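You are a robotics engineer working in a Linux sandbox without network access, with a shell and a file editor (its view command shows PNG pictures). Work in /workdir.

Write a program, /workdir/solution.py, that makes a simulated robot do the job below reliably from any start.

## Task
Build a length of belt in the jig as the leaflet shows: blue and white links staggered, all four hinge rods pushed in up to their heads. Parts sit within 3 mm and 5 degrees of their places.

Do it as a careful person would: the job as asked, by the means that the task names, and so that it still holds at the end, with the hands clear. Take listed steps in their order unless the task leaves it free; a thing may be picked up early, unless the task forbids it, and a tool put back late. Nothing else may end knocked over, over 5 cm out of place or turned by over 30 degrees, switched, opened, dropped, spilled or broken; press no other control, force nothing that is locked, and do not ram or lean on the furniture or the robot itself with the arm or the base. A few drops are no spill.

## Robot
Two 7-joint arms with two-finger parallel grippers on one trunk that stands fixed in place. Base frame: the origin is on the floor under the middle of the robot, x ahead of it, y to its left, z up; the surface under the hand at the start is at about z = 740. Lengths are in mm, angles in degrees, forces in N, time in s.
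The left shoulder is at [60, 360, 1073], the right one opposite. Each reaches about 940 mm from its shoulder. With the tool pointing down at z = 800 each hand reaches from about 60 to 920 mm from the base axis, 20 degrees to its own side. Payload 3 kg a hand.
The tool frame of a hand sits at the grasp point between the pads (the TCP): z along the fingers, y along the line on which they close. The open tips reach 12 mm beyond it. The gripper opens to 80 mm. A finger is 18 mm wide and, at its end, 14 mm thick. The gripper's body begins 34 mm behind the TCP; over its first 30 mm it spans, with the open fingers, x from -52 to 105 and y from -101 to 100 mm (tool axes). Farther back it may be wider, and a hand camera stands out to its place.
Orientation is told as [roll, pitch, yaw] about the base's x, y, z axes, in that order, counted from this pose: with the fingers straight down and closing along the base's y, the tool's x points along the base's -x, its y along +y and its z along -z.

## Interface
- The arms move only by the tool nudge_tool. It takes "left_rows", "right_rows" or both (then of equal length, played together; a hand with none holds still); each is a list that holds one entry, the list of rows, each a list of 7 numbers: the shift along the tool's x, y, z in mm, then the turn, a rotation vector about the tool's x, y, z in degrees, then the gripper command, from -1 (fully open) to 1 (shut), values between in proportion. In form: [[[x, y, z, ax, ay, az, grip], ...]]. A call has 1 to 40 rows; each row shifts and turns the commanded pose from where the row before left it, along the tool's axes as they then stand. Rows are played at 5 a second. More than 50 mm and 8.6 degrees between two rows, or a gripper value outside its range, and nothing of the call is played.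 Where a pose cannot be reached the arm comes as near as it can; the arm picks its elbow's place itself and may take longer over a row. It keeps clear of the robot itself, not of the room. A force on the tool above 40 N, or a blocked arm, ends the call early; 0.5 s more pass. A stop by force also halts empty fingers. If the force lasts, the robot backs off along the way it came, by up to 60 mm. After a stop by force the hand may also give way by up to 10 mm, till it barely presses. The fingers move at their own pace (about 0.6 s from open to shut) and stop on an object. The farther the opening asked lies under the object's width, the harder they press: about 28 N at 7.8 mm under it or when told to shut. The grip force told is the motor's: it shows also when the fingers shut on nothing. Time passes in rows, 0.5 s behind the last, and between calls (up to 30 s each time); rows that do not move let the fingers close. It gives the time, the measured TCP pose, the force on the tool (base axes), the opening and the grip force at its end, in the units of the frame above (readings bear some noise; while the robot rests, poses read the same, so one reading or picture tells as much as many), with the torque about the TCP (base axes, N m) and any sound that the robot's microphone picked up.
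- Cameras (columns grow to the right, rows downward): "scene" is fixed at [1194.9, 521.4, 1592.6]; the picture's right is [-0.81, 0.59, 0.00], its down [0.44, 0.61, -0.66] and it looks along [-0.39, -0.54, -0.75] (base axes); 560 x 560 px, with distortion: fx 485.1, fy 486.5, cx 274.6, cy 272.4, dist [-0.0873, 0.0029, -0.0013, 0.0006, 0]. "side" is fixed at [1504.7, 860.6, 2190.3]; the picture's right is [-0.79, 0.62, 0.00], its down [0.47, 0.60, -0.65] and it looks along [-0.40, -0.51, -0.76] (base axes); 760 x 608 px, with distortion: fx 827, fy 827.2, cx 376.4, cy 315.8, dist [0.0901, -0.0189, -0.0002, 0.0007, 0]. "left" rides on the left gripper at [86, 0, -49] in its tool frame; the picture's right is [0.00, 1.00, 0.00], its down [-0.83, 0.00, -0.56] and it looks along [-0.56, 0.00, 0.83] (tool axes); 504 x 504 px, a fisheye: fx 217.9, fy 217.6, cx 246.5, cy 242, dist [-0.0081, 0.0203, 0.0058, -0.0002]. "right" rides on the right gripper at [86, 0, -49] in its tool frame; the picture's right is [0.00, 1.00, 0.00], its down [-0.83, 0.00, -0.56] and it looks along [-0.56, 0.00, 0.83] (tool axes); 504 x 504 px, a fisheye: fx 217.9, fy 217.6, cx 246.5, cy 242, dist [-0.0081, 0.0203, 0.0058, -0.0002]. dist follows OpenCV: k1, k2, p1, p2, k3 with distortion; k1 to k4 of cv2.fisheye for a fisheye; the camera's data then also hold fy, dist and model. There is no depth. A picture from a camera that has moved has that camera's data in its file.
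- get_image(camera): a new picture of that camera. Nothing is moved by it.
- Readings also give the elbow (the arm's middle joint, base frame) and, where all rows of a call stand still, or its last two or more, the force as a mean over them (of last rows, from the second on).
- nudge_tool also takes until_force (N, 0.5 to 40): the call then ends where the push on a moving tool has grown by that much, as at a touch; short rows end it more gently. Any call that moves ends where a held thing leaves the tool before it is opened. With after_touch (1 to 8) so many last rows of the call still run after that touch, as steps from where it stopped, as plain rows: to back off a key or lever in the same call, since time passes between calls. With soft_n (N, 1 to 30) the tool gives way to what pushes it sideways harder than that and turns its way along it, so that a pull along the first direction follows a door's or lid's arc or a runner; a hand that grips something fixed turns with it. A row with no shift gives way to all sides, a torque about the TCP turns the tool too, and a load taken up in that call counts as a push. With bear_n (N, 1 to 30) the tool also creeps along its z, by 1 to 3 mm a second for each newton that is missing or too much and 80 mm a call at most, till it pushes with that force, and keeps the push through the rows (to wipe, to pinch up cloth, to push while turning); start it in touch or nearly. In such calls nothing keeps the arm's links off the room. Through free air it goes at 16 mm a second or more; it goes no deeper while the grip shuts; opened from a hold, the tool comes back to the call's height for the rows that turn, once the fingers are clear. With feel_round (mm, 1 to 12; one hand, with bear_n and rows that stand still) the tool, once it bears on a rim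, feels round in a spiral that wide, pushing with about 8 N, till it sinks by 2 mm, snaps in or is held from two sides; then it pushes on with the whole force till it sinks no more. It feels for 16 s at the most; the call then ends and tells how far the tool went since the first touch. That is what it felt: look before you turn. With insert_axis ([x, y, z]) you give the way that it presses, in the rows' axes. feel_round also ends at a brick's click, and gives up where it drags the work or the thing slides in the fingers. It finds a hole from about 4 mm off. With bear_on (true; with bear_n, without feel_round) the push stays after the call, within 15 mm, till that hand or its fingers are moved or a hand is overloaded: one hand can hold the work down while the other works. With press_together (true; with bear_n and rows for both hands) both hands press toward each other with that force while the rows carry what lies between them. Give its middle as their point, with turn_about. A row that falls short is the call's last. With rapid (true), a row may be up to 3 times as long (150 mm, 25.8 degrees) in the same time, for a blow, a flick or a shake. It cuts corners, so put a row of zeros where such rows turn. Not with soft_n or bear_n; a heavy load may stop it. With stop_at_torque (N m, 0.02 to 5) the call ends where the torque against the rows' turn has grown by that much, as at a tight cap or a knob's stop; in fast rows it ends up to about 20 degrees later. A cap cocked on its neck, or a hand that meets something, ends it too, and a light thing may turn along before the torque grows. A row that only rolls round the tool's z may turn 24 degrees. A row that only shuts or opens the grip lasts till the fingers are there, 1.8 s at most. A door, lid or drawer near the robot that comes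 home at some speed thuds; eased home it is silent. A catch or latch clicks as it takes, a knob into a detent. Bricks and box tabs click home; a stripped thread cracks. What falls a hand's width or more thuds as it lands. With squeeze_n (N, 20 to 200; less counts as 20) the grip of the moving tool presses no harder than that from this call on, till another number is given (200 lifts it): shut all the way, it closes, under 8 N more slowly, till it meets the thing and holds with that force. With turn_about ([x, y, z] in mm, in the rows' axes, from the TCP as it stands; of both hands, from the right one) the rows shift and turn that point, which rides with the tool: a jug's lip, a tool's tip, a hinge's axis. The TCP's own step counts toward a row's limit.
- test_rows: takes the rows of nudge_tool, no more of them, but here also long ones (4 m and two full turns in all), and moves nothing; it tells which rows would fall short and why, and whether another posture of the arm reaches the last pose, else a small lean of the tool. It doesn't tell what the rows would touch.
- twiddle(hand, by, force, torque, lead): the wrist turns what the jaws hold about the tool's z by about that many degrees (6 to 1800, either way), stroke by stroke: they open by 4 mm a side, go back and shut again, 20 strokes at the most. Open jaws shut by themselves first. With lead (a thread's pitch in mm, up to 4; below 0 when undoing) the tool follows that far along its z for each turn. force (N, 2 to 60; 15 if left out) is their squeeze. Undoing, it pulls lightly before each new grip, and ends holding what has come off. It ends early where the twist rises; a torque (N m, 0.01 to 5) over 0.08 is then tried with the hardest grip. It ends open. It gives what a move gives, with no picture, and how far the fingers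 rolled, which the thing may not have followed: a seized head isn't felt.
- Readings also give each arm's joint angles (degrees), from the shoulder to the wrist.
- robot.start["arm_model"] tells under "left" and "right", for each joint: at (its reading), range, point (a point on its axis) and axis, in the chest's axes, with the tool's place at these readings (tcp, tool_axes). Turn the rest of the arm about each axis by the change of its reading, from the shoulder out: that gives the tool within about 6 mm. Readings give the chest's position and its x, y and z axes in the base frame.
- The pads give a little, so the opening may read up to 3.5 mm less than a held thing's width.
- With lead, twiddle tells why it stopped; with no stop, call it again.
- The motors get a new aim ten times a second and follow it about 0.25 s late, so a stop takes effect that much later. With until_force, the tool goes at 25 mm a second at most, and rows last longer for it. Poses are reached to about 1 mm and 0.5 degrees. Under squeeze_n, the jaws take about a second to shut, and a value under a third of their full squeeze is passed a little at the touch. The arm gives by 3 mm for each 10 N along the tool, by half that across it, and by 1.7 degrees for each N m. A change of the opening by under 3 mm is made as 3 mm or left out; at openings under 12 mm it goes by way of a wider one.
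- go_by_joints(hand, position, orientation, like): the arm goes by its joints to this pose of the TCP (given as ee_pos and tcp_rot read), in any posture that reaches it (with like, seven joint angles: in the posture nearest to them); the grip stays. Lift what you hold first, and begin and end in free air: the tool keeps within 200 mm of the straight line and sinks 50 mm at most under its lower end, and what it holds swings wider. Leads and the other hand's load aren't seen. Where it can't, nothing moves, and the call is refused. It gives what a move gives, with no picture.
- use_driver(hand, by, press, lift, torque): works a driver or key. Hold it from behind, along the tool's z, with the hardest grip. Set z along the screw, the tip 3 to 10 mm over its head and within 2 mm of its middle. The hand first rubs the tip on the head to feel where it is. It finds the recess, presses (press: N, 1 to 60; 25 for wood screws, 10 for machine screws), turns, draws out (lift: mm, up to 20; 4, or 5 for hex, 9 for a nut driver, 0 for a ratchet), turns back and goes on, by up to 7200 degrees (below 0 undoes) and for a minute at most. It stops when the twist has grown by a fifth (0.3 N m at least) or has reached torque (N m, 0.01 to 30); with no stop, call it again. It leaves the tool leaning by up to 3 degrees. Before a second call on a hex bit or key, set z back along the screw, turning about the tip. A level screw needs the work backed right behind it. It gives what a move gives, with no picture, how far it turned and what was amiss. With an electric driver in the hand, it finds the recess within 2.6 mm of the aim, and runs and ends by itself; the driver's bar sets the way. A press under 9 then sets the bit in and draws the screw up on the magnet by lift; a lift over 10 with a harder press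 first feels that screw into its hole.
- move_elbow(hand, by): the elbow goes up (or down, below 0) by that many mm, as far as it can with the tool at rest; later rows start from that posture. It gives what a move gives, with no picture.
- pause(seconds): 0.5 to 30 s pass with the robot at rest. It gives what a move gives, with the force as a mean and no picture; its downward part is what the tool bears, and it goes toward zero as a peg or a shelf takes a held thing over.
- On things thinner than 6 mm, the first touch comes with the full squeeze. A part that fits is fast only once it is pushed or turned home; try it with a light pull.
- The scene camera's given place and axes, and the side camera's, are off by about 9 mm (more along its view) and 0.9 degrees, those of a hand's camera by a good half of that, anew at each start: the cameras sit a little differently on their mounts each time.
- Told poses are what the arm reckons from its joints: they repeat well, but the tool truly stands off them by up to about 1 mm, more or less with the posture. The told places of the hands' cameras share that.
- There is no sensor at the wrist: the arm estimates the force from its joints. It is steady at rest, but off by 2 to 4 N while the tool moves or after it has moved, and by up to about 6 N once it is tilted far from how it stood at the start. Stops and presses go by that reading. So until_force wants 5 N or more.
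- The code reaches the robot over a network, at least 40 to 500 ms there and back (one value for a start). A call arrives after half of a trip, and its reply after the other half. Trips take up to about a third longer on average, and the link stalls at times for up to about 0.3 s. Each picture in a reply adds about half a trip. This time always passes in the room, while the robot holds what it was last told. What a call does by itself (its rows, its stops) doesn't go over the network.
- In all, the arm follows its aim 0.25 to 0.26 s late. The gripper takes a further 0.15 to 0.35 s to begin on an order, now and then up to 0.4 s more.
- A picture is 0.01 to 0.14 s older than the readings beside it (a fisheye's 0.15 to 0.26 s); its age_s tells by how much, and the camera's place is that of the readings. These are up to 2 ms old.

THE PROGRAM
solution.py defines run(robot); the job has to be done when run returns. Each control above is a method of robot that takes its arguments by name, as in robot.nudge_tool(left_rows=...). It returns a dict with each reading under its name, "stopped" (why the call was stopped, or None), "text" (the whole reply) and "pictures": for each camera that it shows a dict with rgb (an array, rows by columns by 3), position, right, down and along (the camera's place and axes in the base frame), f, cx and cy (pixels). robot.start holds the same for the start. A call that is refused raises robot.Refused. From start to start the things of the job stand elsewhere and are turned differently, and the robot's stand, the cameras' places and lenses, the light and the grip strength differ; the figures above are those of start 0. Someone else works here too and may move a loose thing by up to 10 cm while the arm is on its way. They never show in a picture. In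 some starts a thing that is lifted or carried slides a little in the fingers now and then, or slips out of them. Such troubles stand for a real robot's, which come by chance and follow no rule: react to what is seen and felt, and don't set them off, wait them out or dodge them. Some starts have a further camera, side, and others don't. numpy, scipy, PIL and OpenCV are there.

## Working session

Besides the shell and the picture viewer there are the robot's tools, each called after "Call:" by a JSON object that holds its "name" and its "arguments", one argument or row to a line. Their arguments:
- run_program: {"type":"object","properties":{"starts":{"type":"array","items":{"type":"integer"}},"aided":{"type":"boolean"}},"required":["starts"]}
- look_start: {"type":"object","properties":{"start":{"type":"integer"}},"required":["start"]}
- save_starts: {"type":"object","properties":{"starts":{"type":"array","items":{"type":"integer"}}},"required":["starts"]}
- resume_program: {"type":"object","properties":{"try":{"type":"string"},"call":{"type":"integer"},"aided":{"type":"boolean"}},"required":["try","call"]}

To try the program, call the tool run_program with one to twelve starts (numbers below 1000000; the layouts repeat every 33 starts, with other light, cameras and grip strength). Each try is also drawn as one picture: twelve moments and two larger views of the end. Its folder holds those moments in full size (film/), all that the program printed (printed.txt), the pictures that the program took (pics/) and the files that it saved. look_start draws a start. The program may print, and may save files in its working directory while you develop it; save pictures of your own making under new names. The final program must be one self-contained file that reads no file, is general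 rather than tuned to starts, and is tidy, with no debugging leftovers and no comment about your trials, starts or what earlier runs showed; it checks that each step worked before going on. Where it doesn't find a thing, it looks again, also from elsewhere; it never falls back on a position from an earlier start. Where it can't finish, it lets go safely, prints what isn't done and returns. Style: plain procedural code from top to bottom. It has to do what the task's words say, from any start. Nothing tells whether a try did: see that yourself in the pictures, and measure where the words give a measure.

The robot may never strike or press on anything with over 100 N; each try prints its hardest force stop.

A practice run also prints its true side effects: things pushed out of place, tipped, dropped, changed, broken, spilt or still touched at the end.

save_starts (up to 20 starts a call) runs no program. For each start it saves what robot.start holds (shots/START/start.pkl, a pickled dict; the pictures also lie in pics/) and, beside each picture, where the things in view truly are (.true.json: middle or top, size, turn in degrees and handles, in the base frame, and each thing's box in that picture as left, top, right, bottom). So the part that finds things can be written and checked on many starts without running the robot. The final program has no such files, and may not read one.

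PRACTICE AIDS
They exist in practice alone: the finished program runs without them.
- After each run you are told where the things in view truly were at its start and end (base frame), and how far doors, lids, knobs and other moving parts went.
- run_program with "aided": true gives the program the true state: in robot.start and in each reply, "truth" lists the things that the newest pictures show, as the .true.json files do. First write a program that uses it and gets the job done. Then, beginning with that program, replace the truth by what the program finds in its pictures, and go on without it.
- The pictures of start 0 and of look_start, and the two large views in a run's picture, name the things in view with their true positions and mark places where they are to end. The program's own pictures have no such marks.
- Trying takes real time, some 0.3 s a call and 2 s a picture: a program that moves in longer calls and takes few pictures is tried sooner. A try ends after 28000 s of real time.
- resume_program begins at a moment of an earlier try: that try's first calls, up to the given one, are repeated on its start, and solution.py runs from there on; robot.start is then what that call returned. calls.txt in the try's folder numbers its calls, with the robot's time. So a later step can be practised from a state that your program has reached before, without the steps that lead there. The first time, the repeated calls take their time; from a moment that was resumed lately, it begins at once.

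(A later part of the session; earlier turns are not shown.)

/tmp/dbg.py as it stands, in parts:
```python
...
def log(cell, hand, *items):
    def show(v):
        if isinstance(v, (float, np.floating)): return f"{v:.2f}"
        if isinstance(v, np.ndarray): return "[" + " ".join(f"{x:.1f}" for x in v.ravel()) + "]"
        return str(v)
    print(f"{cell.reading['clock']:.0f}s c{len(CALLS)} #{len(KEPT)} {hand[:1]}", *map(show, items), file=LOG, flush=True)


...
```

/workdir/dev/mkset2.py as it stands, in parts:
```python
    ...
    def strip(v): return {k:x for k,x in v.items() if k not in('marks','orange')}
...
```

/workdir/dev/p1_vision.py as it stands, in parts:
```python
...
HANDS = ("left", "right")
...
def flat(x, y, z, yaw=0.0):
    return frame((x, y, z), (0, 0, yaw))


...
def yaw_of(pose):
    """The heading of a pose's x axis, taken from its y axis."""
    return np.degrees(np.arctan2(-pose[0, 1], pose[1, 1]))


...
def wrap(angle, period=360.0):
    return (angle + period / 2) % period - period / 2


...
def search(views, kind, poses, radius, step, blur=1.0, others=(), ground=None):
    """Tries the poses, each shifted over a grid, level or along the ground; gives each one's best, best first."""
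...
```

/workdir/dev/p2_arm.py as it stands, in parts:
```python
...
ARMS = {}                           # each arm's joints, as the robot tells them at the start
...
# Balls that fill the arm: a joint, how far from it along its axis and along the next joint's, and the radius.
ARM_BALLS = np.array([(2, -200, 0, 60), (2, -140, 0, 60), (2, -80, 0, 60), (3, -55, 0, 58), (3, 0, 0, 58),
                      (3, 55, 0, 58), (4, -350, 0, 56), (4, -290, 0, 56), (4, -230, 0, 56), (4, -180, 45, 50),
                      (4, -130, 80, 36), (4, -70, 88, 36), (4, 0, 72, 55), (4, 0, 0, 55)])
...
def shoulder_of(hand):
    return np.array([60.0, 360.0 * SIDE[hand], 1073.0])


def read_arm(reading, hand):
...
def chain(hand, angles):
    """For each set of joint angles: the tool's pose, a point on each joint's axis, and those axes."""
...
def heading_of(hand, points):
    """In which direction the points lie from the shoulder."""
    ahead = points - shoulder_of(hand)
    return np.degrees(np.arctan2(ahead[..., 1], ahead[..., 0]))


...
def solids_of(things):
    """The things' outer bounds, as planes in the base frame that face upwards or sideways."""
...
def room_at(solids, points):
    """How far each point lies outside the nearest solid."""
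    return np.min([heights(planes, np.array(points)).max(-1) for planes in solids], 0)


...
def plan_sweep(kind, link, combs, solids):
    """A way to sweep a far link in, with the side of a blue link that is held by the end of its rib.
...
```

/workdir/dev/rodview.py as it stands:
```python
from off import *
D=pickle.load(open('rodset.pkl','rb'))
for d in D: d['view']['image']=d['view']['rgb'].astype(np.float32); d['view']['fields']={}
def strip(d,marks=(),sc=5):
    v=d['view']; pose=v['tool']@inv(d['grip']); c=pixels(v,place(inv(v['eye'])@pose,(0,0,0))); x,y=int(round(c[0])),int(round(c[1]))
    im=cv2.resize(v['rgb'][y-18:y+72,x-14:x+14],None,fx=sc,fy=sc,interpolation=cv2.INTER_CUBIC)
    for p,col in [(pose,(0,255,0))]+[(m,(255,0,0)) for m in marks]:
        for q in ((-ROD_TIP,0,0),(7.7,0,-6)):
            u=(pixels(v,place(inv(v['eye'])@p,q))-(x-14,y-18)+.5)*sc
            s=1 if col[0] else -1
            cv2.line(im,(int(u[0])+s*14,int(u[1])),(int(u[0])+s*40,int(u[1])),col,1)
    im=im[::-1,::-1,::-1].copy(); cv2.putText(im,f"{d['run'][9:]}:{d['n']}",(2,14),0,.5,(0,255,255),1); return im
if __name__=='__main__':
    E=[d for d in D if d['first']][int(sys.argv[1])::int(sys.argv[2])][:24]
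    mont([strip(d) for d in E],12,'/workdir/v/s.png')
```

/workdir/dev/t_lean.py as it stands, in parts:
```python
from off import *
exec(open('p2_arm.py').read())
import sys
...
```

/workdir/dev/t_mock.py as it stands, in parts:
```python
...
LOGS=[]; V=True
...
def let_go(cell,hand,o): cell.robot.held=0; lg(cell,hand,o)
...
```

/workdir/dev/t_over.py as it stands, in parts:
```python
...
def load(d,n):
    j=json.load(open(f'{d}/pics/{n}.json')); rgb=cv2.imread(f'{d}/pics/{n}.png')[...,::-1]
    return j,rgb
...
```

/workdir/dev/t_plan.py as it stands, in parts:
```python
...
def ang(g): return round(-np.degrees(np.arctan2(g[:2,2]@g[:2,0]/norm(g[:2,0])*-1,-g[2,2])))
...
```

View /workdir/runs/041_start535/film.png

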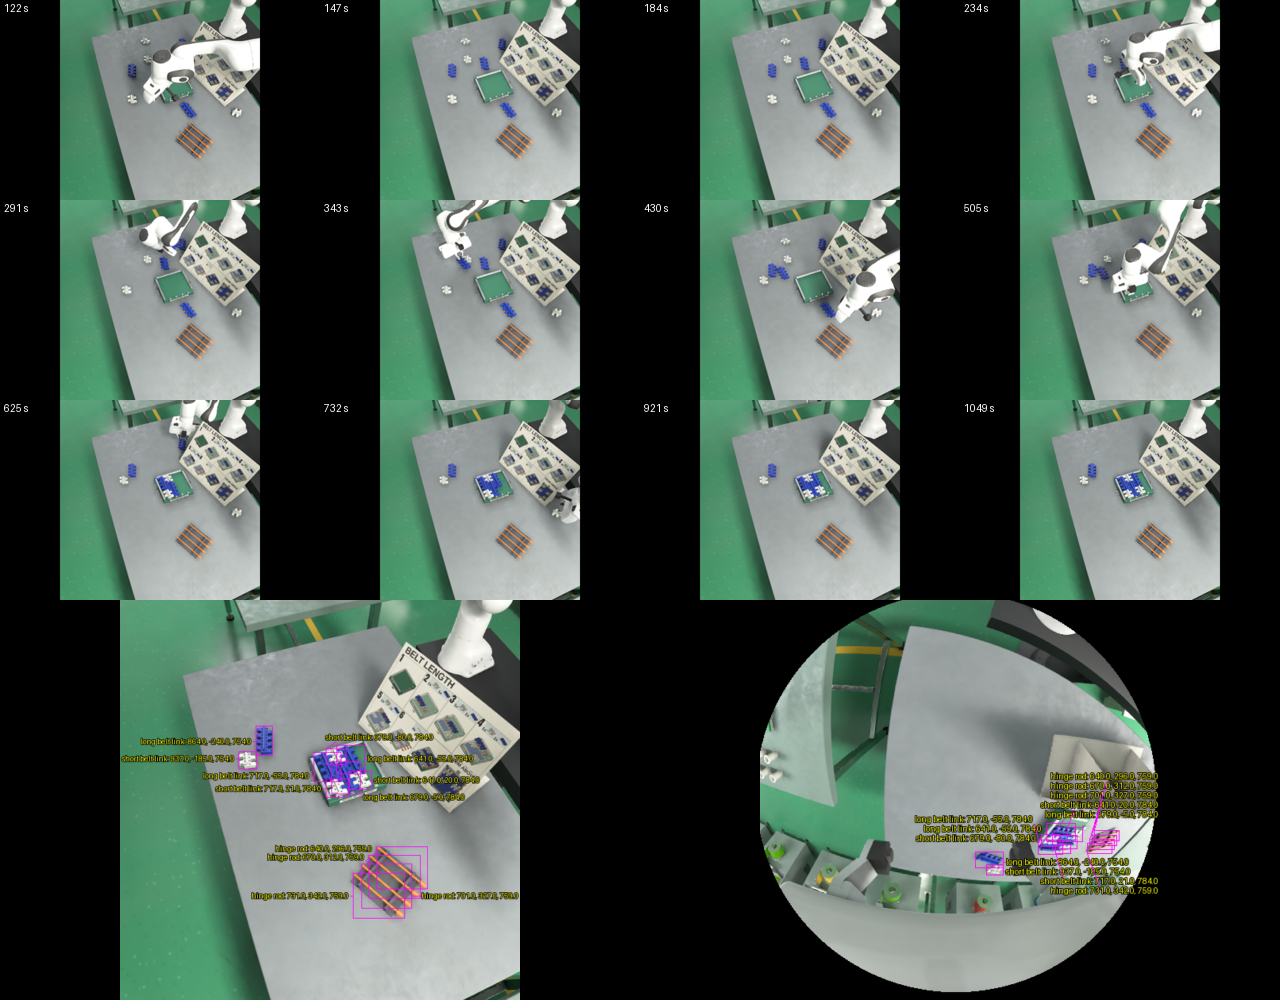

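```bash
cd /workdir/runs/041_start535; grep -E "^(35[0-9]|36[0-9]|66[0-9]|6[7-9][0-9]|70[0-9]|71[0-9]|72[0-9]|73[0-9]|74[0-9]|75[0-9])s" log.txt | cut -c1-200; grep -E "PLAN|REFUSED|NOTE" ../040_start535/log.txt | tail -12 | cut -c1-150; python3 - <<'E'
import pickle
s,c=pickle.load(open('calls.pkl','rb'))
for i in [*range(116,123),*range(74,78),*range(310,321)]:
    n,a,r=c[i]
    if 'right_joint angles' in r: print(i+1,n,r['right_joint angles'],r['right_elbow'],r['right_ee_pos'],r['right_tcp_rot'])
E
```

```text
351s c114 #16 r   stride 19 32 38 [0.3 -0.1 0.1] [0.3 0.1 -0.4 -0.1 0.4 -0.1 -0.2] 
352s c115 #16 r   stride 32 35 38 [0.2 0.2 -0.5] [0.5 0.2 -0.6 -0.1 0.4 -0.2 0.1] 
354s c116 #16 r   stride 35 37 38 [-0.5 0.4 -0.4] [-0.0 -0.1 0.1 0.1 -0.4 -0.1 0.5] 
355s c117 #16 r   stride 37 38 38 [-0.9 -0.1 -0.3] [-0.1 -0.1 0.0 0.3 -0.5 -0.3 0.6] 
357s c119 #17 r in hand blue [0.4 -0.2 -0.6] [-0.7 0.2 -0.0] 0.90 0.90
364s call 121 NOTE the right upper arm leant on something, up to 5 N
364s c121 #17 r   swept [0.4 -0.4 0.6]
367s c123 #18 r travel [853.2 -274.9 807.9] -107.15 rows 37 top 819.94 swing 0 lift 0 berth 16
661s c306 #41 r lowered [0.4 0.5 -0.0] [0.5, -1.4, 0.5]
665s c309 #42 r   jig [0.0 0.2 0.1] [-0.0 0.0 -0.0] 0.81
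665s c309 #42 r SEAT 4 [0.6 0.1 -0.3] [-0.2 -0.1 0.2] 0.91
665s c309 #42 r PLAN 5 white [380.5 259.6 740.0] cost 78.42 [0.0 37.0 0.0] 0.00 to [520.4 194.7 740.0]
665s c309 #42 r travel [380.5 259.6 816.3] 138.53 rows 21 top 954.90 swing 0 lift 0 berth 16
683s c311 #42 r   stride 0 16 20 [-0.2 0.2 -0.3] [-0.9 0.2 1.3 -0.3 -0.8 0.4 0.5] 
684s c312 #42 r   stride 16 17 20 [-0.0 -0.3 0.4] [-1.2 -0.0 1.7 -0.1 -1.1 0.4 0.4] 
685s c313 #42 r   stride 17 19 20 [-0.1 0.1 0.5] [-1.6 0.2 2.4 -0.4 -1.6 0.8 0.6] 
685s c313 #42 r   REFUSED 19 20 [380.5 259.6 953.3] [71.5 42.9 0.0 74.0 -34.1 81.3 -56.2] it found no way there; nothing moved
690s c316 #43 r close white [380.1 259.6 740.0] 138.55 moved 0.46 0.84 aslant [-0.5 0.0 1.0] [-0.1 1.3 -0.1] 0.83
693s c317 #43 r settled 0 [-0.3 0.2 0.3] [-0.1 -0.1 -0.1] aim [-0.0 0.0 0.0]
695s c318 #43 r down 0.55 [0.1 -0.4 0.3]
697s c319 #43 r gripped 5.40 24.30 [-0.8, -0.9, 2.4]
697s c319 #43 r travel [520.4 194.7 807.3] -45.00 rows 27 top 967.18 swing 0 lift 0 berth 16
703s call 320 NOTE heard: thud
703s call 320 NOTE stopped in row 9 (right hand): the held thing left the tool; the commanded pose is now the measured one
703s c320 #43 r STOP stopped in row 9 (right hand): the held thing left the tool; the comma [380.2 259.3 872.0] [380.1 259.6 963.4] [-0.8, -0.4, 0.7]
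704s c321 #43 r LOST white [380.4 259.1 840.3] [288.2 280.1 70.3]
708s c323 #43 r FIND AGAIN white [380.4 259.1 840.3]
708s c323 #43 r travel [388.6 222.5 896.0] 102.63 rows 11 top 935.00 swing 0 lift 0 berth 8
712s c325 #43 r   stride 0 10 10 [0.5 -0.2 -0.3] [-1.6 0.1 1.9 0.1 -1.2 -0.1 0.7] 
714s c327 #44  found white [380.0 261.7 740.0] 134.45 0.68
714s c327 #44 r PLAN 5 white [380.0 261.7 740.0] cost 69.49 [0.0 24.0 0.0] 0.00 to [641.3 20.6 770.0]
714s c327 #44 r travel [380.0 261.7 815.9] 134.45 rows 8 top 937.84 swing 0 lift 0 berth 8
729s c329 #44 r   stride 0 2 7 [0.3 -0.1 0.2] [-0.7 0.2 0.8 -0.2 -0.4 0.2 0.3] 
731s c330 #44 r   stride 2 7 7 [0.1 0.2 0.6] [0.3 -0.0 -0.4 -0.0 0.6 -0.1 -0.5] 
732s c332 #45 r close white [379.8 262.0 740.0] 134.67 moved 0.38 0.85 aslant [-0.3 -0.0 0.4] [-0.2 0.5 -0.0] 0.84
734s c333 #45 r settled 0 [0.3 0.2 -0.1] [0.1 0.1 -0.1] aim [-0.0 0.0 0.0]
737s c334 #45 r down 0.18 [0.1 -0.0 -0.1]
738s c335 #45 r gripped 5.40 24.00 [-0.5, 0.2, 1.0]
738s c335 #45 r travel [641.3 20.6 836.9] 89.95 rows 24 top 869.88 swing 0 lift 0 berth 8
742s c337 #45 r   stride 0 9 23 [0.1 0.1 0.2] [-0.1 0.1 0.2 -0.1 -0.3 0.1 0.0] 
744s c338 #45 r   stride 9 10 23 [-0.6 0.2 0.5] [0.1 -0.1 -0.1 0.3 0.0 -0.2 -0.0] 
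745s c339 #45 r   stride 10 23 23 [-0.1 -0.3 0.1] [-0.2 -0.0 0.3 0.0 -0.2 -0.0 0.2] 
746s c341 #46 r in hand white [0.1 -0.3 1.2] [-0.6 -0.9 -0.1] 0.84 0.84
746s c341 #46 r   jig [-0.3 0.1 -0.1] [0.0 -0.0 -0.0] 0.92
757s c349 #46 r settled 4 [-0.0 -0.3 -0.2] [0.0 0.1 -0.1] aim [0.2 0.4 -0.1]
757s c350 #47 r in hand white [0.0 0.1 -0.8] [0.4 1.3 0.1] 0.87 0.87
757s c350 #47 r   jig [-0.3 0.2 -0.0] [0.0 -0.0 0.0] 0.94
399s c152 #22 r PLAN SWEEP [925.2 -36.9 740.0] cost -34.64 [864.6 -240.2 740.0] to [819.2 52.1 743.0] slant 16.00 [40.0 66.1 0.0] [0.0 42.0 0.0]
458s c184 #27 l PLAN 0 white [848.0 49.1 740.0] cost 105.71 [15.3 -29.5 53.5] 0.00 to [800.4 138.3 740.0]
502s c204 #29 r PLAN 0 blue [646.8 -220.7 740.0] cost 13.78 [0.0 0.0 0.0] 0.00 to [717.2 -54.6 770.0]
557s c240 #33 r PLAN 1 white [701.1 -459.0 740.0] cost 14.58 [0.0 0.0 0.0] 0.00 to [717.3 20.4 770.0]
603s c271 #37 r PLAN 2 white [741.8 -291.6 740.0] cost 15.24 [0.0 0.0 0.0] 0.00 to [679.2 -79.6 770.0]
652s c304 #41 l PLAN 3 blue [640.8 144.2 740.0] cost 14.07 [0.0 0.0 0.0] 0.00 to [679.3 -4.6 770.0]
695s c331 #45 r PLAN 4 blue [461.2 -341.9 740.0] cost 59.55 [0.0 0.0 0.0] 0.00 to [641.2 -54.6 770.0]
753s c368 #49 l PLAN 5 white [800.4 138.3 740.0] cost 17.63 [0.0 0.0 0.0] 0.00 to [641.3 20.4 770.0]
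802s c401 #53 r PLAN 6 white [380.3 259.8 740.0] cost 78.75 [0.0 37.0 0.0] 0.00 to [520.4 110.5 740.0]
840s call 417 NOTE stopped in row 6 (right hand): the held thing left the tool; the commanded pose is now the measured one
851s c424 #55 r PLAN 6 white [398.2 248.8 740.0] cost 47.96 [0.0 24.0 0.0] 0.00 to [603.2 -79.5 770.0]
899s c456 #59 r PLAN 7 blue [864.6 -240.2 740.0] cost 60.54 [0.0 -24.0 0.0] 0.00 to [603.3 -4.5 770.0]
117 go_by_joints [18.5, 70.3, 0.0, 59.1, -38.2, 11.4, -134.3] [368.0, -257.0, 1102.0] [873.4, -57.7, 809.9] [-0.3, 42.1, -172.3]
118 nudge_tool [18.5, 70.2, 0.1, 59.1, -38.3, 11.4, -134.2] [368.9, -257.0, 1102.1] [873.5, -57.9, 810.2] [-0.3, 42.1, -172.3]
120 nudge_tool [18.7, 76.1, 0.0, 53.0, -37.9, 12.6, -134.9] [369.2, -254.9, 1069.1] [874.4, -57.4, 776.0] [0.9, 41.5, -171.6]
121 nudge_tool [21.1, 76.4, -10.1, 51.2, -36.3, 20.0, -117.3] [370.0, -256.0, 1067.9] [895.0, -124.1, 775.5] [1.2, 42.0, 170.5]
123 nudge_tool [20.9, 69.2, -8.7, 57.7, -36.6, 20.8, -118.8] [367.0, -255.9, 1108.9] [894.7, -123.8, 820.3] [1.0, 41.5, 170.4]
76 nudge_tool [23.9, 76.2, -0.8, 53.2, -37.8, 11.9, -134.3] [359.2, -229.1, 1068.1] [845.7, 10.0, 774.4] [0.7, 41.8, -167.0]
77 nudge_tool [26.3, 76.9, -10.1, 50.3, -35.7, 20.6, -117.9] [359.1, -228.9, 1064.9] [871.1, -50.7, 774.4] [1.4, 41.8, 175.6]
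311 go_by_joints [61.4, 41.4, 1.3, 77.5, -30.8, 75.9, -56.9] [188.2, -120.9, 1255.9] [460.2, 210.7, 940.6] [0.0, 31.3, 131.0]
312 go_by_joints [63.4, 40.6, 1.7, 76.8, -32.0, 78.2, -57.1] [178.1, -118.9, 1259.0] [440.4, 222.5, 955.3] [0.1, 32.7, 133.0]
313 go_by_joints [67.6, 42.1, 2.4, 74.8, -34.6, 80.9, -56.0] [161.1, -106.0, 1252.0] [400.4, 247.5, 955.4] [0.1, 35.7, 136.7]
314 nudge_tool [60.9, 44.2, 15.8, 73.1, -44.0, 85.4, -52.1] [175.0, -107.1, 1244.0] [380.3, 259.9, 952.8] [0.0, 37.1, 138.5]
315 nudge_tool [60.4, 56.1, 15.6, 72.3, -48.3, 76.9, -45.4] [192.0, -82.1, 1183.1] [380.6, 260.0, 816.7] [0.0, 37.1, 138.5]
317 nudge_tool [60.9, 59.0, 15.0, 71.1, -48.8, 75.5, -44.5] [193.0, -77.0, 1167.9] [379.8, 259.8, 790.6] [0.0, 37.1, 138.5]
318 nudge_tool [61.1, 61.1, 14.6, 70.1, -49.2, 74.5, -44.0] [194.0, -73.9, 1156.1] [380.2, 259.2, 771.6] [0.0, 37.1, 138.5]
319 nudge_tool [61.1, 61.1, 14.6, 70.1, -49.1, 74.5, -44.0] [194.0, -73.9, 1156.1] [380.5, 259.1, 771.7] [0.0, 37.1, 138.5]
320 nudge_tool [60.1, 50.5, 16.2, 74.2, -46.8, 79.8, -47.7] [187.1, -94.1, 1213.1] [380.2, 259.3, 872.0] [0.0, 37.0, 138.5]
321 nudge_tool [60.1, 50.5, 16.2, 74.2, -46.8, 79.9, -47.6] [187.0, -93.1, 1213.0] [380.4, 259.1, 871.6] [0.0, 37.1, 138.5]
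```

```bash
cd /workdir/runs; python3 - <<'E'
import glob,re,collections
stat=collections.defaultdict(lambda:[0,0])
for f in sorted(glob.glob('0[1-4]*/log.txt')):
    last=None
    for l in open(f):
        m=re.search(r'PLAN \d (blue|white) (\[.*?\]) cost \S+ \[(\S+) (\S+) (\S+)\]',l)
        if m: last=[m.group(1),abs(round(float(m.group(4)))),m.group(2),False]
        if 'PLAN ROD' in l or 'PLAN SWEEP' in l or 'TEST' in l: last=None
        if 'gripped' in l and last: stat[(last[0],last[1]//10*10)][0]+=1
        if 'NOTE' in l and 'left the tool' in l and last and not last[3]:
            last[3]=True; stat[(last[0],last[1]//10*10)][1]+=1; print(f,last[:3],l[:60].strip())
print(sorted(stat.items()))
E
```

```text
013_start104/log.txt ['blue', 0, '[439.9 -3.6 740.0]'] 111s call 60 NOTE stopped in row 3 (left hand): the held thi
013_start106/log.txt ['blue', 0, '[640.9 144.0 740.0]'] 304s call 185 NOTE stopped (left hand): the held thing left
013_start112/log.txt ['blue', 0, '[429.1 -285.0 740.0]'] 829s call 638 NOTE stopped (left hand): the held thing left
013_start112/log.txt ['blue', 0, '[473.3 -248.4 740.0]'] 978s call 738 NOTE stopped (left hand): the held thing left
013_start112/log.txt ['blue', 0, '[521.6 -131.8 740.0]'] 2959s call 2376 NOTE stopped in row 3 (right hand): the held
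013_start112/log.txt ['blue', 0, '[605.4 -188.0 740.0]'] 4307s call 3506 NOTE stopped (right hand): the held thing le
013_start122/log.txt ['blue', 0, '[604.5 -273.5 740.0]'] 160s call 81 NOTE stopped in row 3 (right hand): the held th
017_start136/log.txt ['white', 9, '[494.6 315.8 740.0]'] 453s call 271 NOTE stopped (left hand): the held thing left
017_start136/log.txt ['white', 0, '[598.8 204.5 740.0]'] 484s call 286 NOTE stopped in row 4 (left hand): the held th
017_start141/log.txt ['blue', 15, '[844.3 -3.0 740.0]'] 109s call 65 NOTE stopped in row 3 (right hand): the held th
017_start141/log.txt ['blue', 15, '[844.8 -3.8 740.0]'] 134s call 80 NOTE stopped in row 3 (right hand): the held th
017_start142/log.txt ['white', 0, '[714.2 408.0 740.0]'] 199s call 119 NOTE stopped (left hand): the held thing left
017_start142/log.txt ['white', 17, '[882.3 332.8 740.0]'] 412s call 263 NOTE stopped (left hand): the held thing left
017_start147/log.txt ['blue', 0, '[570.1 115.2 740.0]'] 124s call 61 NOTE stopped in row 4 (left hand): the held thi
017_start147/log.txt ['blue', 0, '[599.0 360.0 740.0]'] 294s call 171 NOTE stopped in row 3 (left hand): the held th
017_start147/log.txt ['blue', 0, '[378.2 22.6 740.0]'] 375s call 223 NOTE stopped (right hand): the held thing left
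017_start149/log.txt ['blue', 32, '[860.5 -86.8 740.0]'] 113s call 65 NOTE stopped in row 3 (right hand): the held th
019_start133/log.txt ['blue', 0, '[701.3 -34.9 776.7]'] 446s call 285 NOTE stopped in row 2 (right hand): the held t
020_start133/log.txt ['white', 0, '[449.3 -19.8 740.0]'] 1332s call 781 NOTE stopped in row 3 (left hand): the held t
020_start133/log.txt ['blue', 0, '[690.6 233.3 740.0]'] 1948s call 1126 NOTE stopped in row 3 (left hand): the held
021_start133/log.txt ['white', 0, '[465.2 37.5 740.0]'] 554s call 307 NOTE stopped (left hand): the held thing left
021_start133/log.txt ['blue', 0, '[472.0 -81.7 740.0]'] 843s call 518 NOTE stopped in row 3 (left hand): the held th
021_start133/log.txt ['blue', 0, '[583.9 -137.9 740.0]'] 1054s call 668 NOTE stopped (right hand): the held thing lef
021_start133/log.txt ['blue', 0, '[583.9 -137.9 740.0]'] 1201s call 750 NOTE stopped (right hand): the held thing lef
021_start133/log.txt ['blue', 0, '[583.9 -137.9 740.0]'] 1288s call 813 NOTE stopped in row 3 (right hand): the held
021_start133/log.txt ['blue', 0, '[583.8 -193.9 740.0]'] 1503s call 968 NOTE stopped (right hand): the held thing lef
021_start133/log.txt ['blue', 0, '[583.8 -165.9 740.0]'] 1948s call 1279 NOTE stopped (right hand): the held thing le
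021_start133/log.txt ['blue', 0, '[556.5 198.1 740.0]'] 2308s call 1534 NOTE stopped (left hand): the held thing lef
022_start133/log.txt ['blue', 0, '[665.4 9.6 769.8]'] 328s call 219 NOTE stopped in row 3 (left hand): the held th
029_start193/log.txt ['blue', 0, '[760.4 -379.5 740.0]'] 261s call 180 NOTE stopped in row 3 (right hand): the held t
029_start193/log.txt ['blue', 0, '[764.6 -380.4 740.0]'] 288s call 198 NOTE stopped (right hand): the held thing left
029_start193/log.txt ['blue', 9, '[772.4 -358.4 740.0]'] 458s call 327 NOTE stopped (right hand): the held thing left
030_start317/log.txt ['blue', 0, '[643.1 203.7 740.0]'] 392s call 219 NOTE stopped in row 3 (left hand): the held th
030_start317/log.txt ['blue', 0, '[643.4 201.5 740.0]'] 422s call 235 NOTE stopped (left hand): the held thing left
030_start317/log.txt ['blue', 0, '[646.6 172.9 740.0]'] 451s call 250 NOTE stopped in row 5 (left hand): the held th
032_start104/log.txt ['white', 0, '[681.7 285.3 740.0]'] 162s call 91 NOTE stopped (left hand): the held thing left t
032_start104/log.txt ['blue', 0, '[714.5 421.7 740.0]'] 323s call 202 NOTE stopped in row 3 (left hand): the held th
032_start318/log.txt ['blue', 0, '[447.1 141.7 740.0]'] 133s call 65 NOTE stopped in row 3 (right hand): the held th
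032_start427/log.txt ['blue', 0, '[672.9 -553.7 740.0]'] 374s call 211 NOTE stopped (right hand): the held thing left
034_start318/log.txt ['white', 0, '[595.6 400.7 740.0]'] 600s call 342 NOTE stopped (left hand): the held thing left
035_start311/log.txt ['blue', 0, '[497.3 240.2 740.0]'] 451s call 272 NOTE stopped in row 3 (right hand): the held t
037_start535/log.txt ['blue', 0, '[461.7 -342.2 740.0]'] 410s call 246 NOTE stopped in row 5 (right hand): the held t
039_start535/log.txt ['white', 0, '[773.5 139.0 740.0]'] 742s call 341 NOTE stopped in row 3 (left hand): the held th
039_start535/log.txt ['white', 0, '[774.1 141.7 740.0]'] 777s call 358 NOTE stopped (left hand): the held thing left
039_start535/log.txt ['blue', 0, '[688.1 -225.6 740.0]'] 1746s call 921 NOTE stopped in row 3 (right hand): the held
040_start535/log.txt ['white', 37, '[380.3 259.8 740.0]'] 840s call 417 NOTE stopped in row 6 (right hand): the held t
041_start535/log.txt ['white', 37, '[380.5 259.6 740.0]'] 703s call 320 NOTE stopped in row 9 (right hand): the held t
[(('blue', 0), [453, 32]), (('blue', 10), [8, 2]), (('blue', 20), [15, 0]), (('blue', 30), [6, 1]), (('white', 0), [392, 9]), (('white', 10), [14, 1]), (('white', 20), [24, 0]), (('white', 30), [17, 2]), (('white', 40), [2, 0])]
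```

```bash
cd /workdir/dev; cat > t_sweep3.py <<'E'
from t_plan import *
s,c=pickle.load(open('/workdir/runs/041_start535/calls.pkl','rb'))
for h in HANDS: ARMS[h]=read_arm(s,h)
jig=flat(660.2,-29.6,770,90); leaf=flat(484.2,-3.4,740,106.45)
links=[('blue',flat(640.8,144.2,740,100.5)),('blue',flat(646.8,-220.7,740,78.4)),('blue',flat(461.2,-341.9,740,60)),('blue',flat(864.6,-240.2,740,72.6)),('white',flat(701,-459,740,120)),('white',flat(380,260,740,138)),('white',flat(741.8,-291.6,740,70))]
q=flat(925.1,-36,740,81.4)
sol=solids_of([('jig',jig),('leaflet',leaf)]+links)
dist=lambda p:min(norm((p[:3,3]-shoulder_of(h))[:2]) for h in HANDS)
ang_=np.array([[21.1, 76.4, -10.1, 51.2, -36.3, 20.0, -117.3],[18.7, 76.1, 0.0, 53.0, -37.9, 12.6, -134.9],[23.9, 76.2, -0.8, 53.2, -37.8, 11.9, -134.3],[26.3, 76.9, -10.1, 50.3, -35.7, 20.6, -117.9],[37.9, 78.5, -41.2, 54.5, 89.8, 29.3, 118.9]])
tools,joints,axes=chain('right',ang_); joint,al,across,radius=ARM_BALLS.T; axes[:, ::2]*=1
pts=joints[:,joint]+al[:,None]*axes[:,joint]+across[:,None]*axes[:,joint+1]
print(np.round(room_at(sol[1:2],pts)-radius)); print(np.round(pts[0]))
old=cheapest
def cheapest(plans):
    rows=[(p.cost+4*(abs(wrap(yaw_of(p.stroke[0])-heading_of(p.hand,q[:3,3])-180))+50-(inv(p.end)@p.stroke[-1])[0,3]+3*(len(p.stroke)-1)),p) for p in plans if p.cost<np.inf]
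    for e,p in sorted(rows,key=lambda e:dist(e[1].end))[:40]:
        print(p.hand[0],'effort',round(e),'slant',round(wrap(yaw_of(p.stroke[0])-heading_of(p.hand,q[:3,3])-180)),'b',round(50-(inv(p.end)@p.stroke[-1])[0,3]),'n',len(p.stroke)-1,'p',ang(p.grip),np.round(p.end[:2,3]),round(dist(p.end)))
    return old(plans)
plan_sweep('white',q,[SimpleNamespace(pose=P) for k,P in links if k=='blue'],sol)
E
python3 t_sweep3.py
```

```text
[[213. 160. 122.  36.  17.  11.  49.  42.  69.  69.  84. 105. 127. 172.]
 [213. 160. 123.  31.  18.  19.  48.  41.  66.  66.  79.  99. 118. 160.]
 [214. 161. 123.  15.  19.  22.  46.  38.  62.  58.  69.  88. 107. 154.]
 [214. 161. 122.  20.  16.  13.  45.  38.  65.  64.  77.  99. 122. 170.]
 [219. 168. 123.  50.  27.   8.  42.  38.  67. 132. 198. 236. 242. 190.]]
[[ 165. -319. 1100.]
 [ 219. -298. 1114.]
 [ 274. -277. 1128.]
 [ 387. -307. 1078.]
 [ 370. -256. 1068.]
 [ 352. -205. 1059.]
 [ 440. -224. 1112.]
 [ 487. -215. 1077.]
 [ 534. -205. 1041.]
 [ 548. -172.  984.]
 [ 567. -145.  933.]
 [ 610. -131.  892.]
 [ 674. -129.  860.]
 [ 715. -169.  903.]]
```

```bash
cd /workdir/dev; head -c 3500 t_mock.py; echo; echo ------; cat t_p4.py | head -50; nproc
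```

```text
from t_plan import *
for p in ('p3_robot','p4_task'): exec(open(p+'.py').read())
np.set_printoptions(precision=0,suppress=True,linewidth=220)
LOGS=[]; V=True
def log(cell,hand,*a): LOGS.append(a)
def mark(*a): pass
def keep(*a): pass
def rows_ik(h,Ts,q):
    q=np.array(q,float); Q=[]; M=[]
    for T in Ts:
        for it in range(12):
            now,P,A=chain(h,q[None]); e=np.r_[T[:3,3]-now[0,:3,3],300*Rotation.from_matrix(T[:3,:3]@now[0,:3,:3].T).as_rotvec()]
            if norm(e)<.2: break
            J=np.hstack([np.cross(A[0],now[0,:3,3]-P[0]),300*A[0]]).T
            q=np.clip(q+np.degrees(J.T@np.linalg.solve(J@J.T+30*np.eye(6),e)),*ARMS[h].limits)
        Q.append(q.copy()); M.append(norm(e))
    return np.array(Q),np.array(M)
class Mock:
    class Refused(Exception): pass
    def __init__(s,n):
        s.start=pickle.load(open(f'/workdir/shots/{n}/start.pkl','rb')); s.r={k:v for k,v in s.start.items() if k!='pictures'}; s.r.update(stopped=None,text='')
        s.T={h:toolpose(s.r,h) for h in HANDS}; s.held=0; s.n=0; s.worst=(-99,); s.bad=[]; s.cell=None; s.t=0
    def set(s,h,T,q):
        s.T[h]=T; s.r=dict(s.r); s.r[h+'_ee_pos']=list(T[:3,3]); s.r[h+'_tcp_rot']=list(Rotation.from_matrix((T@DOWN)[:3,:3]).as_euler('xyz',degrees=True)); s.r[h+'_joint angles']=list(q); return s.r
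    def check(s,h,Q,what):
        tools,joints,axes=chain(h,Q); j,al,ac,rad=ARM_BALLS.T; axes[:,::2]*=-SIDE[h]
        P=np.hstack([joints[:,j]+al[:,None]*axes[:,j]+ac[:,None]*axes[:,j+1],HAND_POINTS@tools[:,:3,:3].transpose(0,2,1)+tools[:,None,:3,3]])
        D=np.r_[rad,np.zeros(len(HAND_POINTS))]-room_at(s.hard,P); l=D.max()+2; what=what+str(D.max(0).argmax())
        if l>0 and V: print('   !!',what,round(l),h,'from',s.T[h][:3,3],Q[0],'->',chain(h,Q)[0][-1][:3,3],Q[-1],'\n      ',[x for x in LOGS if x[0].startswith('PLAN')][-1:],[x for x in LOGS if x[0]=='travel'][-1])
        if l>s.worst[0]: s.worst=(round(l,1),what,s.T[h][:3,3].round())
    def nudge_tool(s,**k):
        h='left' if 'left_rows' in k else 'right'; T=s.T[h]; Ts=[]
        for r in k[h+'_rows'][0]:
            assert norm(r[:3])<=50 and norm(r[3:6])<=8.6; T=T@frame(r[:3],r[3:6]); Ts.append(T)
        q,m=rows_ik(h,Ts,s.r[h+'_joint angles']); s.check(h,q,'rows'); s.t+=.7+.2*len(Ts)
        if m.max()>2 and V: print('   miss',m,q[0],q[-1],[x for x in LOGS if x[0].startswith('PLAN')][-1:],LOGS[-1])
        if m.max()>2: s.bad.append(('rows miss',round(m.max()),T[:3,3].round()))
        s.set(h,T,q[-1]); s.r[h+'_opening']=max((1-r[6])*40,s.held); return s.r
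    def go_by_joints(s,hand,position,orientation,like):
        T=frame(position); T[:3,:3]=Rotation.from_euler('xyz',orientation,degrees=True).as_matrix(); T=T@DOWN; s.n+=1
        e=apart(chain(hand,np.array([like]))[0][0],T); q0=np.array(s.r[hand+'_joint angles']); s.t+=1.3+abs(q0-like).max()/45
        if e>2: s.bad.append(('go miss',round(e),np.round(position)))
        s.check(hand,np.linspace(q0,like,30),'go'); return s.set(hand,T,like)
def look(cell,hand): return {'tool':measured(cell,hand),'hand':hand}
def close_fit(cell,view,part):
    cell.robot.held=11 if part.kind=='rod' else 5.3; return part.pose,1
def see_in_hand(*a): return True
def jig_in(cell,*a): return cell.jig
def inside_belt(*a): return True
def seated(*a): return True
def measure_rod(cell,hand,y): cell.gaps[y]=-1; return True
lg=let_go
def let_go(cell,hand,o): cell.robot.held=0; lg(cell,hand,o)
pr=push_rod
def push_rod(cell,*a): cell.robot.held=0; return pr(cel
------
from rodview import *
A=np.arange(-15,10,.1); seen=set()
for d in D:
    v=d['view']; pose=v['tool']@inv(d['grip'])
    pts=np.array([place(pose@frame(turn=(0,a,0)),[(-150,y,3) for y in np.arange(-4,4.1,1)]) for a in A])
    o=sample(layer(v,'rod'),pixels(v,place(inv(v['eye']),pts)))[...,0].max(1)
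    eye=place(inv(pose),v['eye'][:3,3])
    d['o']=o; d['eye']=eye
for run in sorted({d['run'] for d in D}):
    E=[d for d in D if d['run']==run and d['eye'][2]<50 and not (run[9:]=='104' and 60<d['n']<99) and not (run[9:]=='106' and d['n']>64)]
    s=[np.median(d['o'][110:140]) for d in E]; b=[d['o'][165:190].mean() for d in E]
    r={t:[A[np.cumsum(np.minimum(d['o'],2*t)-t).argmax()] for d in E] for t in (28,32,36)}
    print(run[9:],'eye z',sorted({round(d['eye'][2]) for d in E}),'shaft %.0f-%.0f back %.0f'%(min(s),max(s),max(b)),*['%.1f..%.1f'%(min(x),max(x)) for x in r.values()])
2
```

```bash
cd /workdir/dev; tail -c +3500 t_mock.py; ls /workdir/shots | tr '\n' ' '
```

```text
ll,*a)
def get_bearings(cell):
    for h in HANDS:
        for o in OVERVIEWS[:2]: overview(cell,h,*o)
    cell.jig,cell.leaflet=jig,leaf
    [look_at(cell, hand, cell.jig[:3, 3], 150, twist) for hand in HANDS[::-1] for twist in (60, -40, -140)]
    cell.loose=[SimpleNamespace(kind=k,pose=p,score=1,misses=0) for k,p in links+rods]; cell.rests=[('rest',p) for k,p in rods]
    if s%8==0:
        for h in HANDS:
            for o in OVERVIEWS[2:]: overview(cell,h,*o)
    return True
for s in map(int,sys.argv[1:]):
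    t0=time.time(); jig,leaf,links,rods=scene(s); R=Mock(s); R.hard=solids_of([('leaflet',leaf),('jig',jig)]); LOGS.clear(); run(R)
    tr=[l for l in LOGS if l[0]=='travel']
    print(s,'travels',len(tr),'strides',R.n,'sim',round(R.t),'worst',R.worst,'maxrows',max(l[4] for l in tr),'bad',R.bad[:4],f'{time.time()-t0:.0f}s',flush=True)
0 1 10 11 12 13 14 15 16 17 18 19 193 2 20 21 22 23 24 25 26 27 28 29 3 30 300 301 302 303 304 305 306 307 308 309 31 310 311 312 313 314 315 316 317 318 32 4 5 6 7 8 9 
```

```bash
cd /workdir/dev; python3 - <<'E'
def sub(f,a,b):
    s=open(f).read(); assert s.count(a)==1,(f,a,s.count(a)); open(f,'w').write(s.replace(a,b))
sub('p2_arm.py','(3, -55, 0, 58), (3, 0, 0, 58),','(3, -55, 0, 68), (3, 0, 0, 58),')
sub('p2_arm.py','(3, 55, 0, 58)','(3, 55, 0, 68)')
sub('t_mock.py','def let_go(cell,hand,o): cell','def let_go(cell,hand,o=None): cell')
sub('t_mock.py',"'bad',R.bad[:4],","'bad',R.bad[:4],'costs',[round(l[5] if l[0]=='PLAN' else l[3]) for l in LOGS if l[0] in ('PLAN','PLAN ROD')],")
sub('t_sweep3.py','old=cheapest\n','import t_plan\nold=cheapest\n')
sub('t_sweep3.py',"plan_sweep('white'","t_plan.cheapest=cheapest\nplan_sweep('white'")
E
python3 t_sweep3.py | tail -45; timeout 300 python3 t_mock.py 7 0
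```

```text
[[213. 160. 122.  26.  17.   1.  49.  42.  69.  69.  84. 105. 127. 172.]
 [213. 160. 123.  21.  18.   9.  48.  41.  66.  66.  79.  99. 118. 160.]
 [214. 161. 123.   5.  19.  12.  46.  38.  62.  58.  69.  88. 107. 154.]
 [214. 161. 122.  10.  16.   3.  45.  38.  65.  64.  77.  99. 122. 170.]
 [219. 168. 123.  40.  27.  -2.  42.  38.  67. 132. 198. 236. 242. 190.]]
[[ 165. -319. 1100.]
 [ 219. -298. 1114.]
 [ 274. -277. 1128.]
 [ 387. -307. 1078.]
 [ 370. -256. 1068.]
 [ 352. -205. 1059.]
 [ 440. -224. 1112.]
 [ 487. -215. 1077.]
 [ 534. -205. 1041.]
 [ 548. -172.  984.]
 [ 567. -145.  933.]
 [ 610. -131.  892.]
 [ 674. -129.  860.]
 [ 715. -169.  903.]]
r effort 74 slant 0 b 10 n 10 p 42 [848.  79.] 836
r effort 75 slant 0 b 10 n 10 p 34 [848.  79.] 836
l effort 124 slant 0 b 10 n 6 p 42 [ 881. -107.] 859
r effort 72 slant 8 b 10 n 6 p 42 [876.  32.] 879
r effort 78 slant 8 b 10 n 6 p 34 [876.  32.] 879
r effort 95 slant -8 b 10 n 10 p 42 [ 923. -174.] 882
r effort 89 slant -8 b 10 n 10 p 34 [ 923. -174.] 882
r effort 68 slant 0 b 10 n 6 p 42 [886.  38.] 886
r effort 52 slant 0 b 10 n 6 p 34 [886.  38.] 886
r effort 93 slant 0 b 10 n 6 p 26 [886.  38.] 886
r effort 122 slant 0 b 20 n 10 p 42 [ 942. -173.] 902
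r effort 47 slant -8 b 10 n 6 p 42 [ 932. -119.] 905
r effort 42 slant -8 b 10 n 6 p 34 [ 932. -119.] 905
r effort 109 slant 0 b 20 n 6 p 42 [ 944. -118.] 917Traceback (most recent call last):
  File "/workdir/dev/t_mock.py", line 67, in <module>
    t0=time.time(); jig,leaf,links,rods=scene(s); R=Mock(s); R.hard=solids_of([('leaflet',leaf),('jig',jig)]); LOGS.clear(); run(R)
                                                                                                                             ~~~^^^
  File "<string>", line 508, in run
  File "<string>", line 481, in build_belt
  File "<string>", line 472, in try_next_step
  File "<string>", line 393, in start_rod
  File "<string>", line 346, in thread_rod
  File "<string>", line 317, in line_up
  File "<string>", line 296, in tip_hidden
KeyError: 'eye'
```

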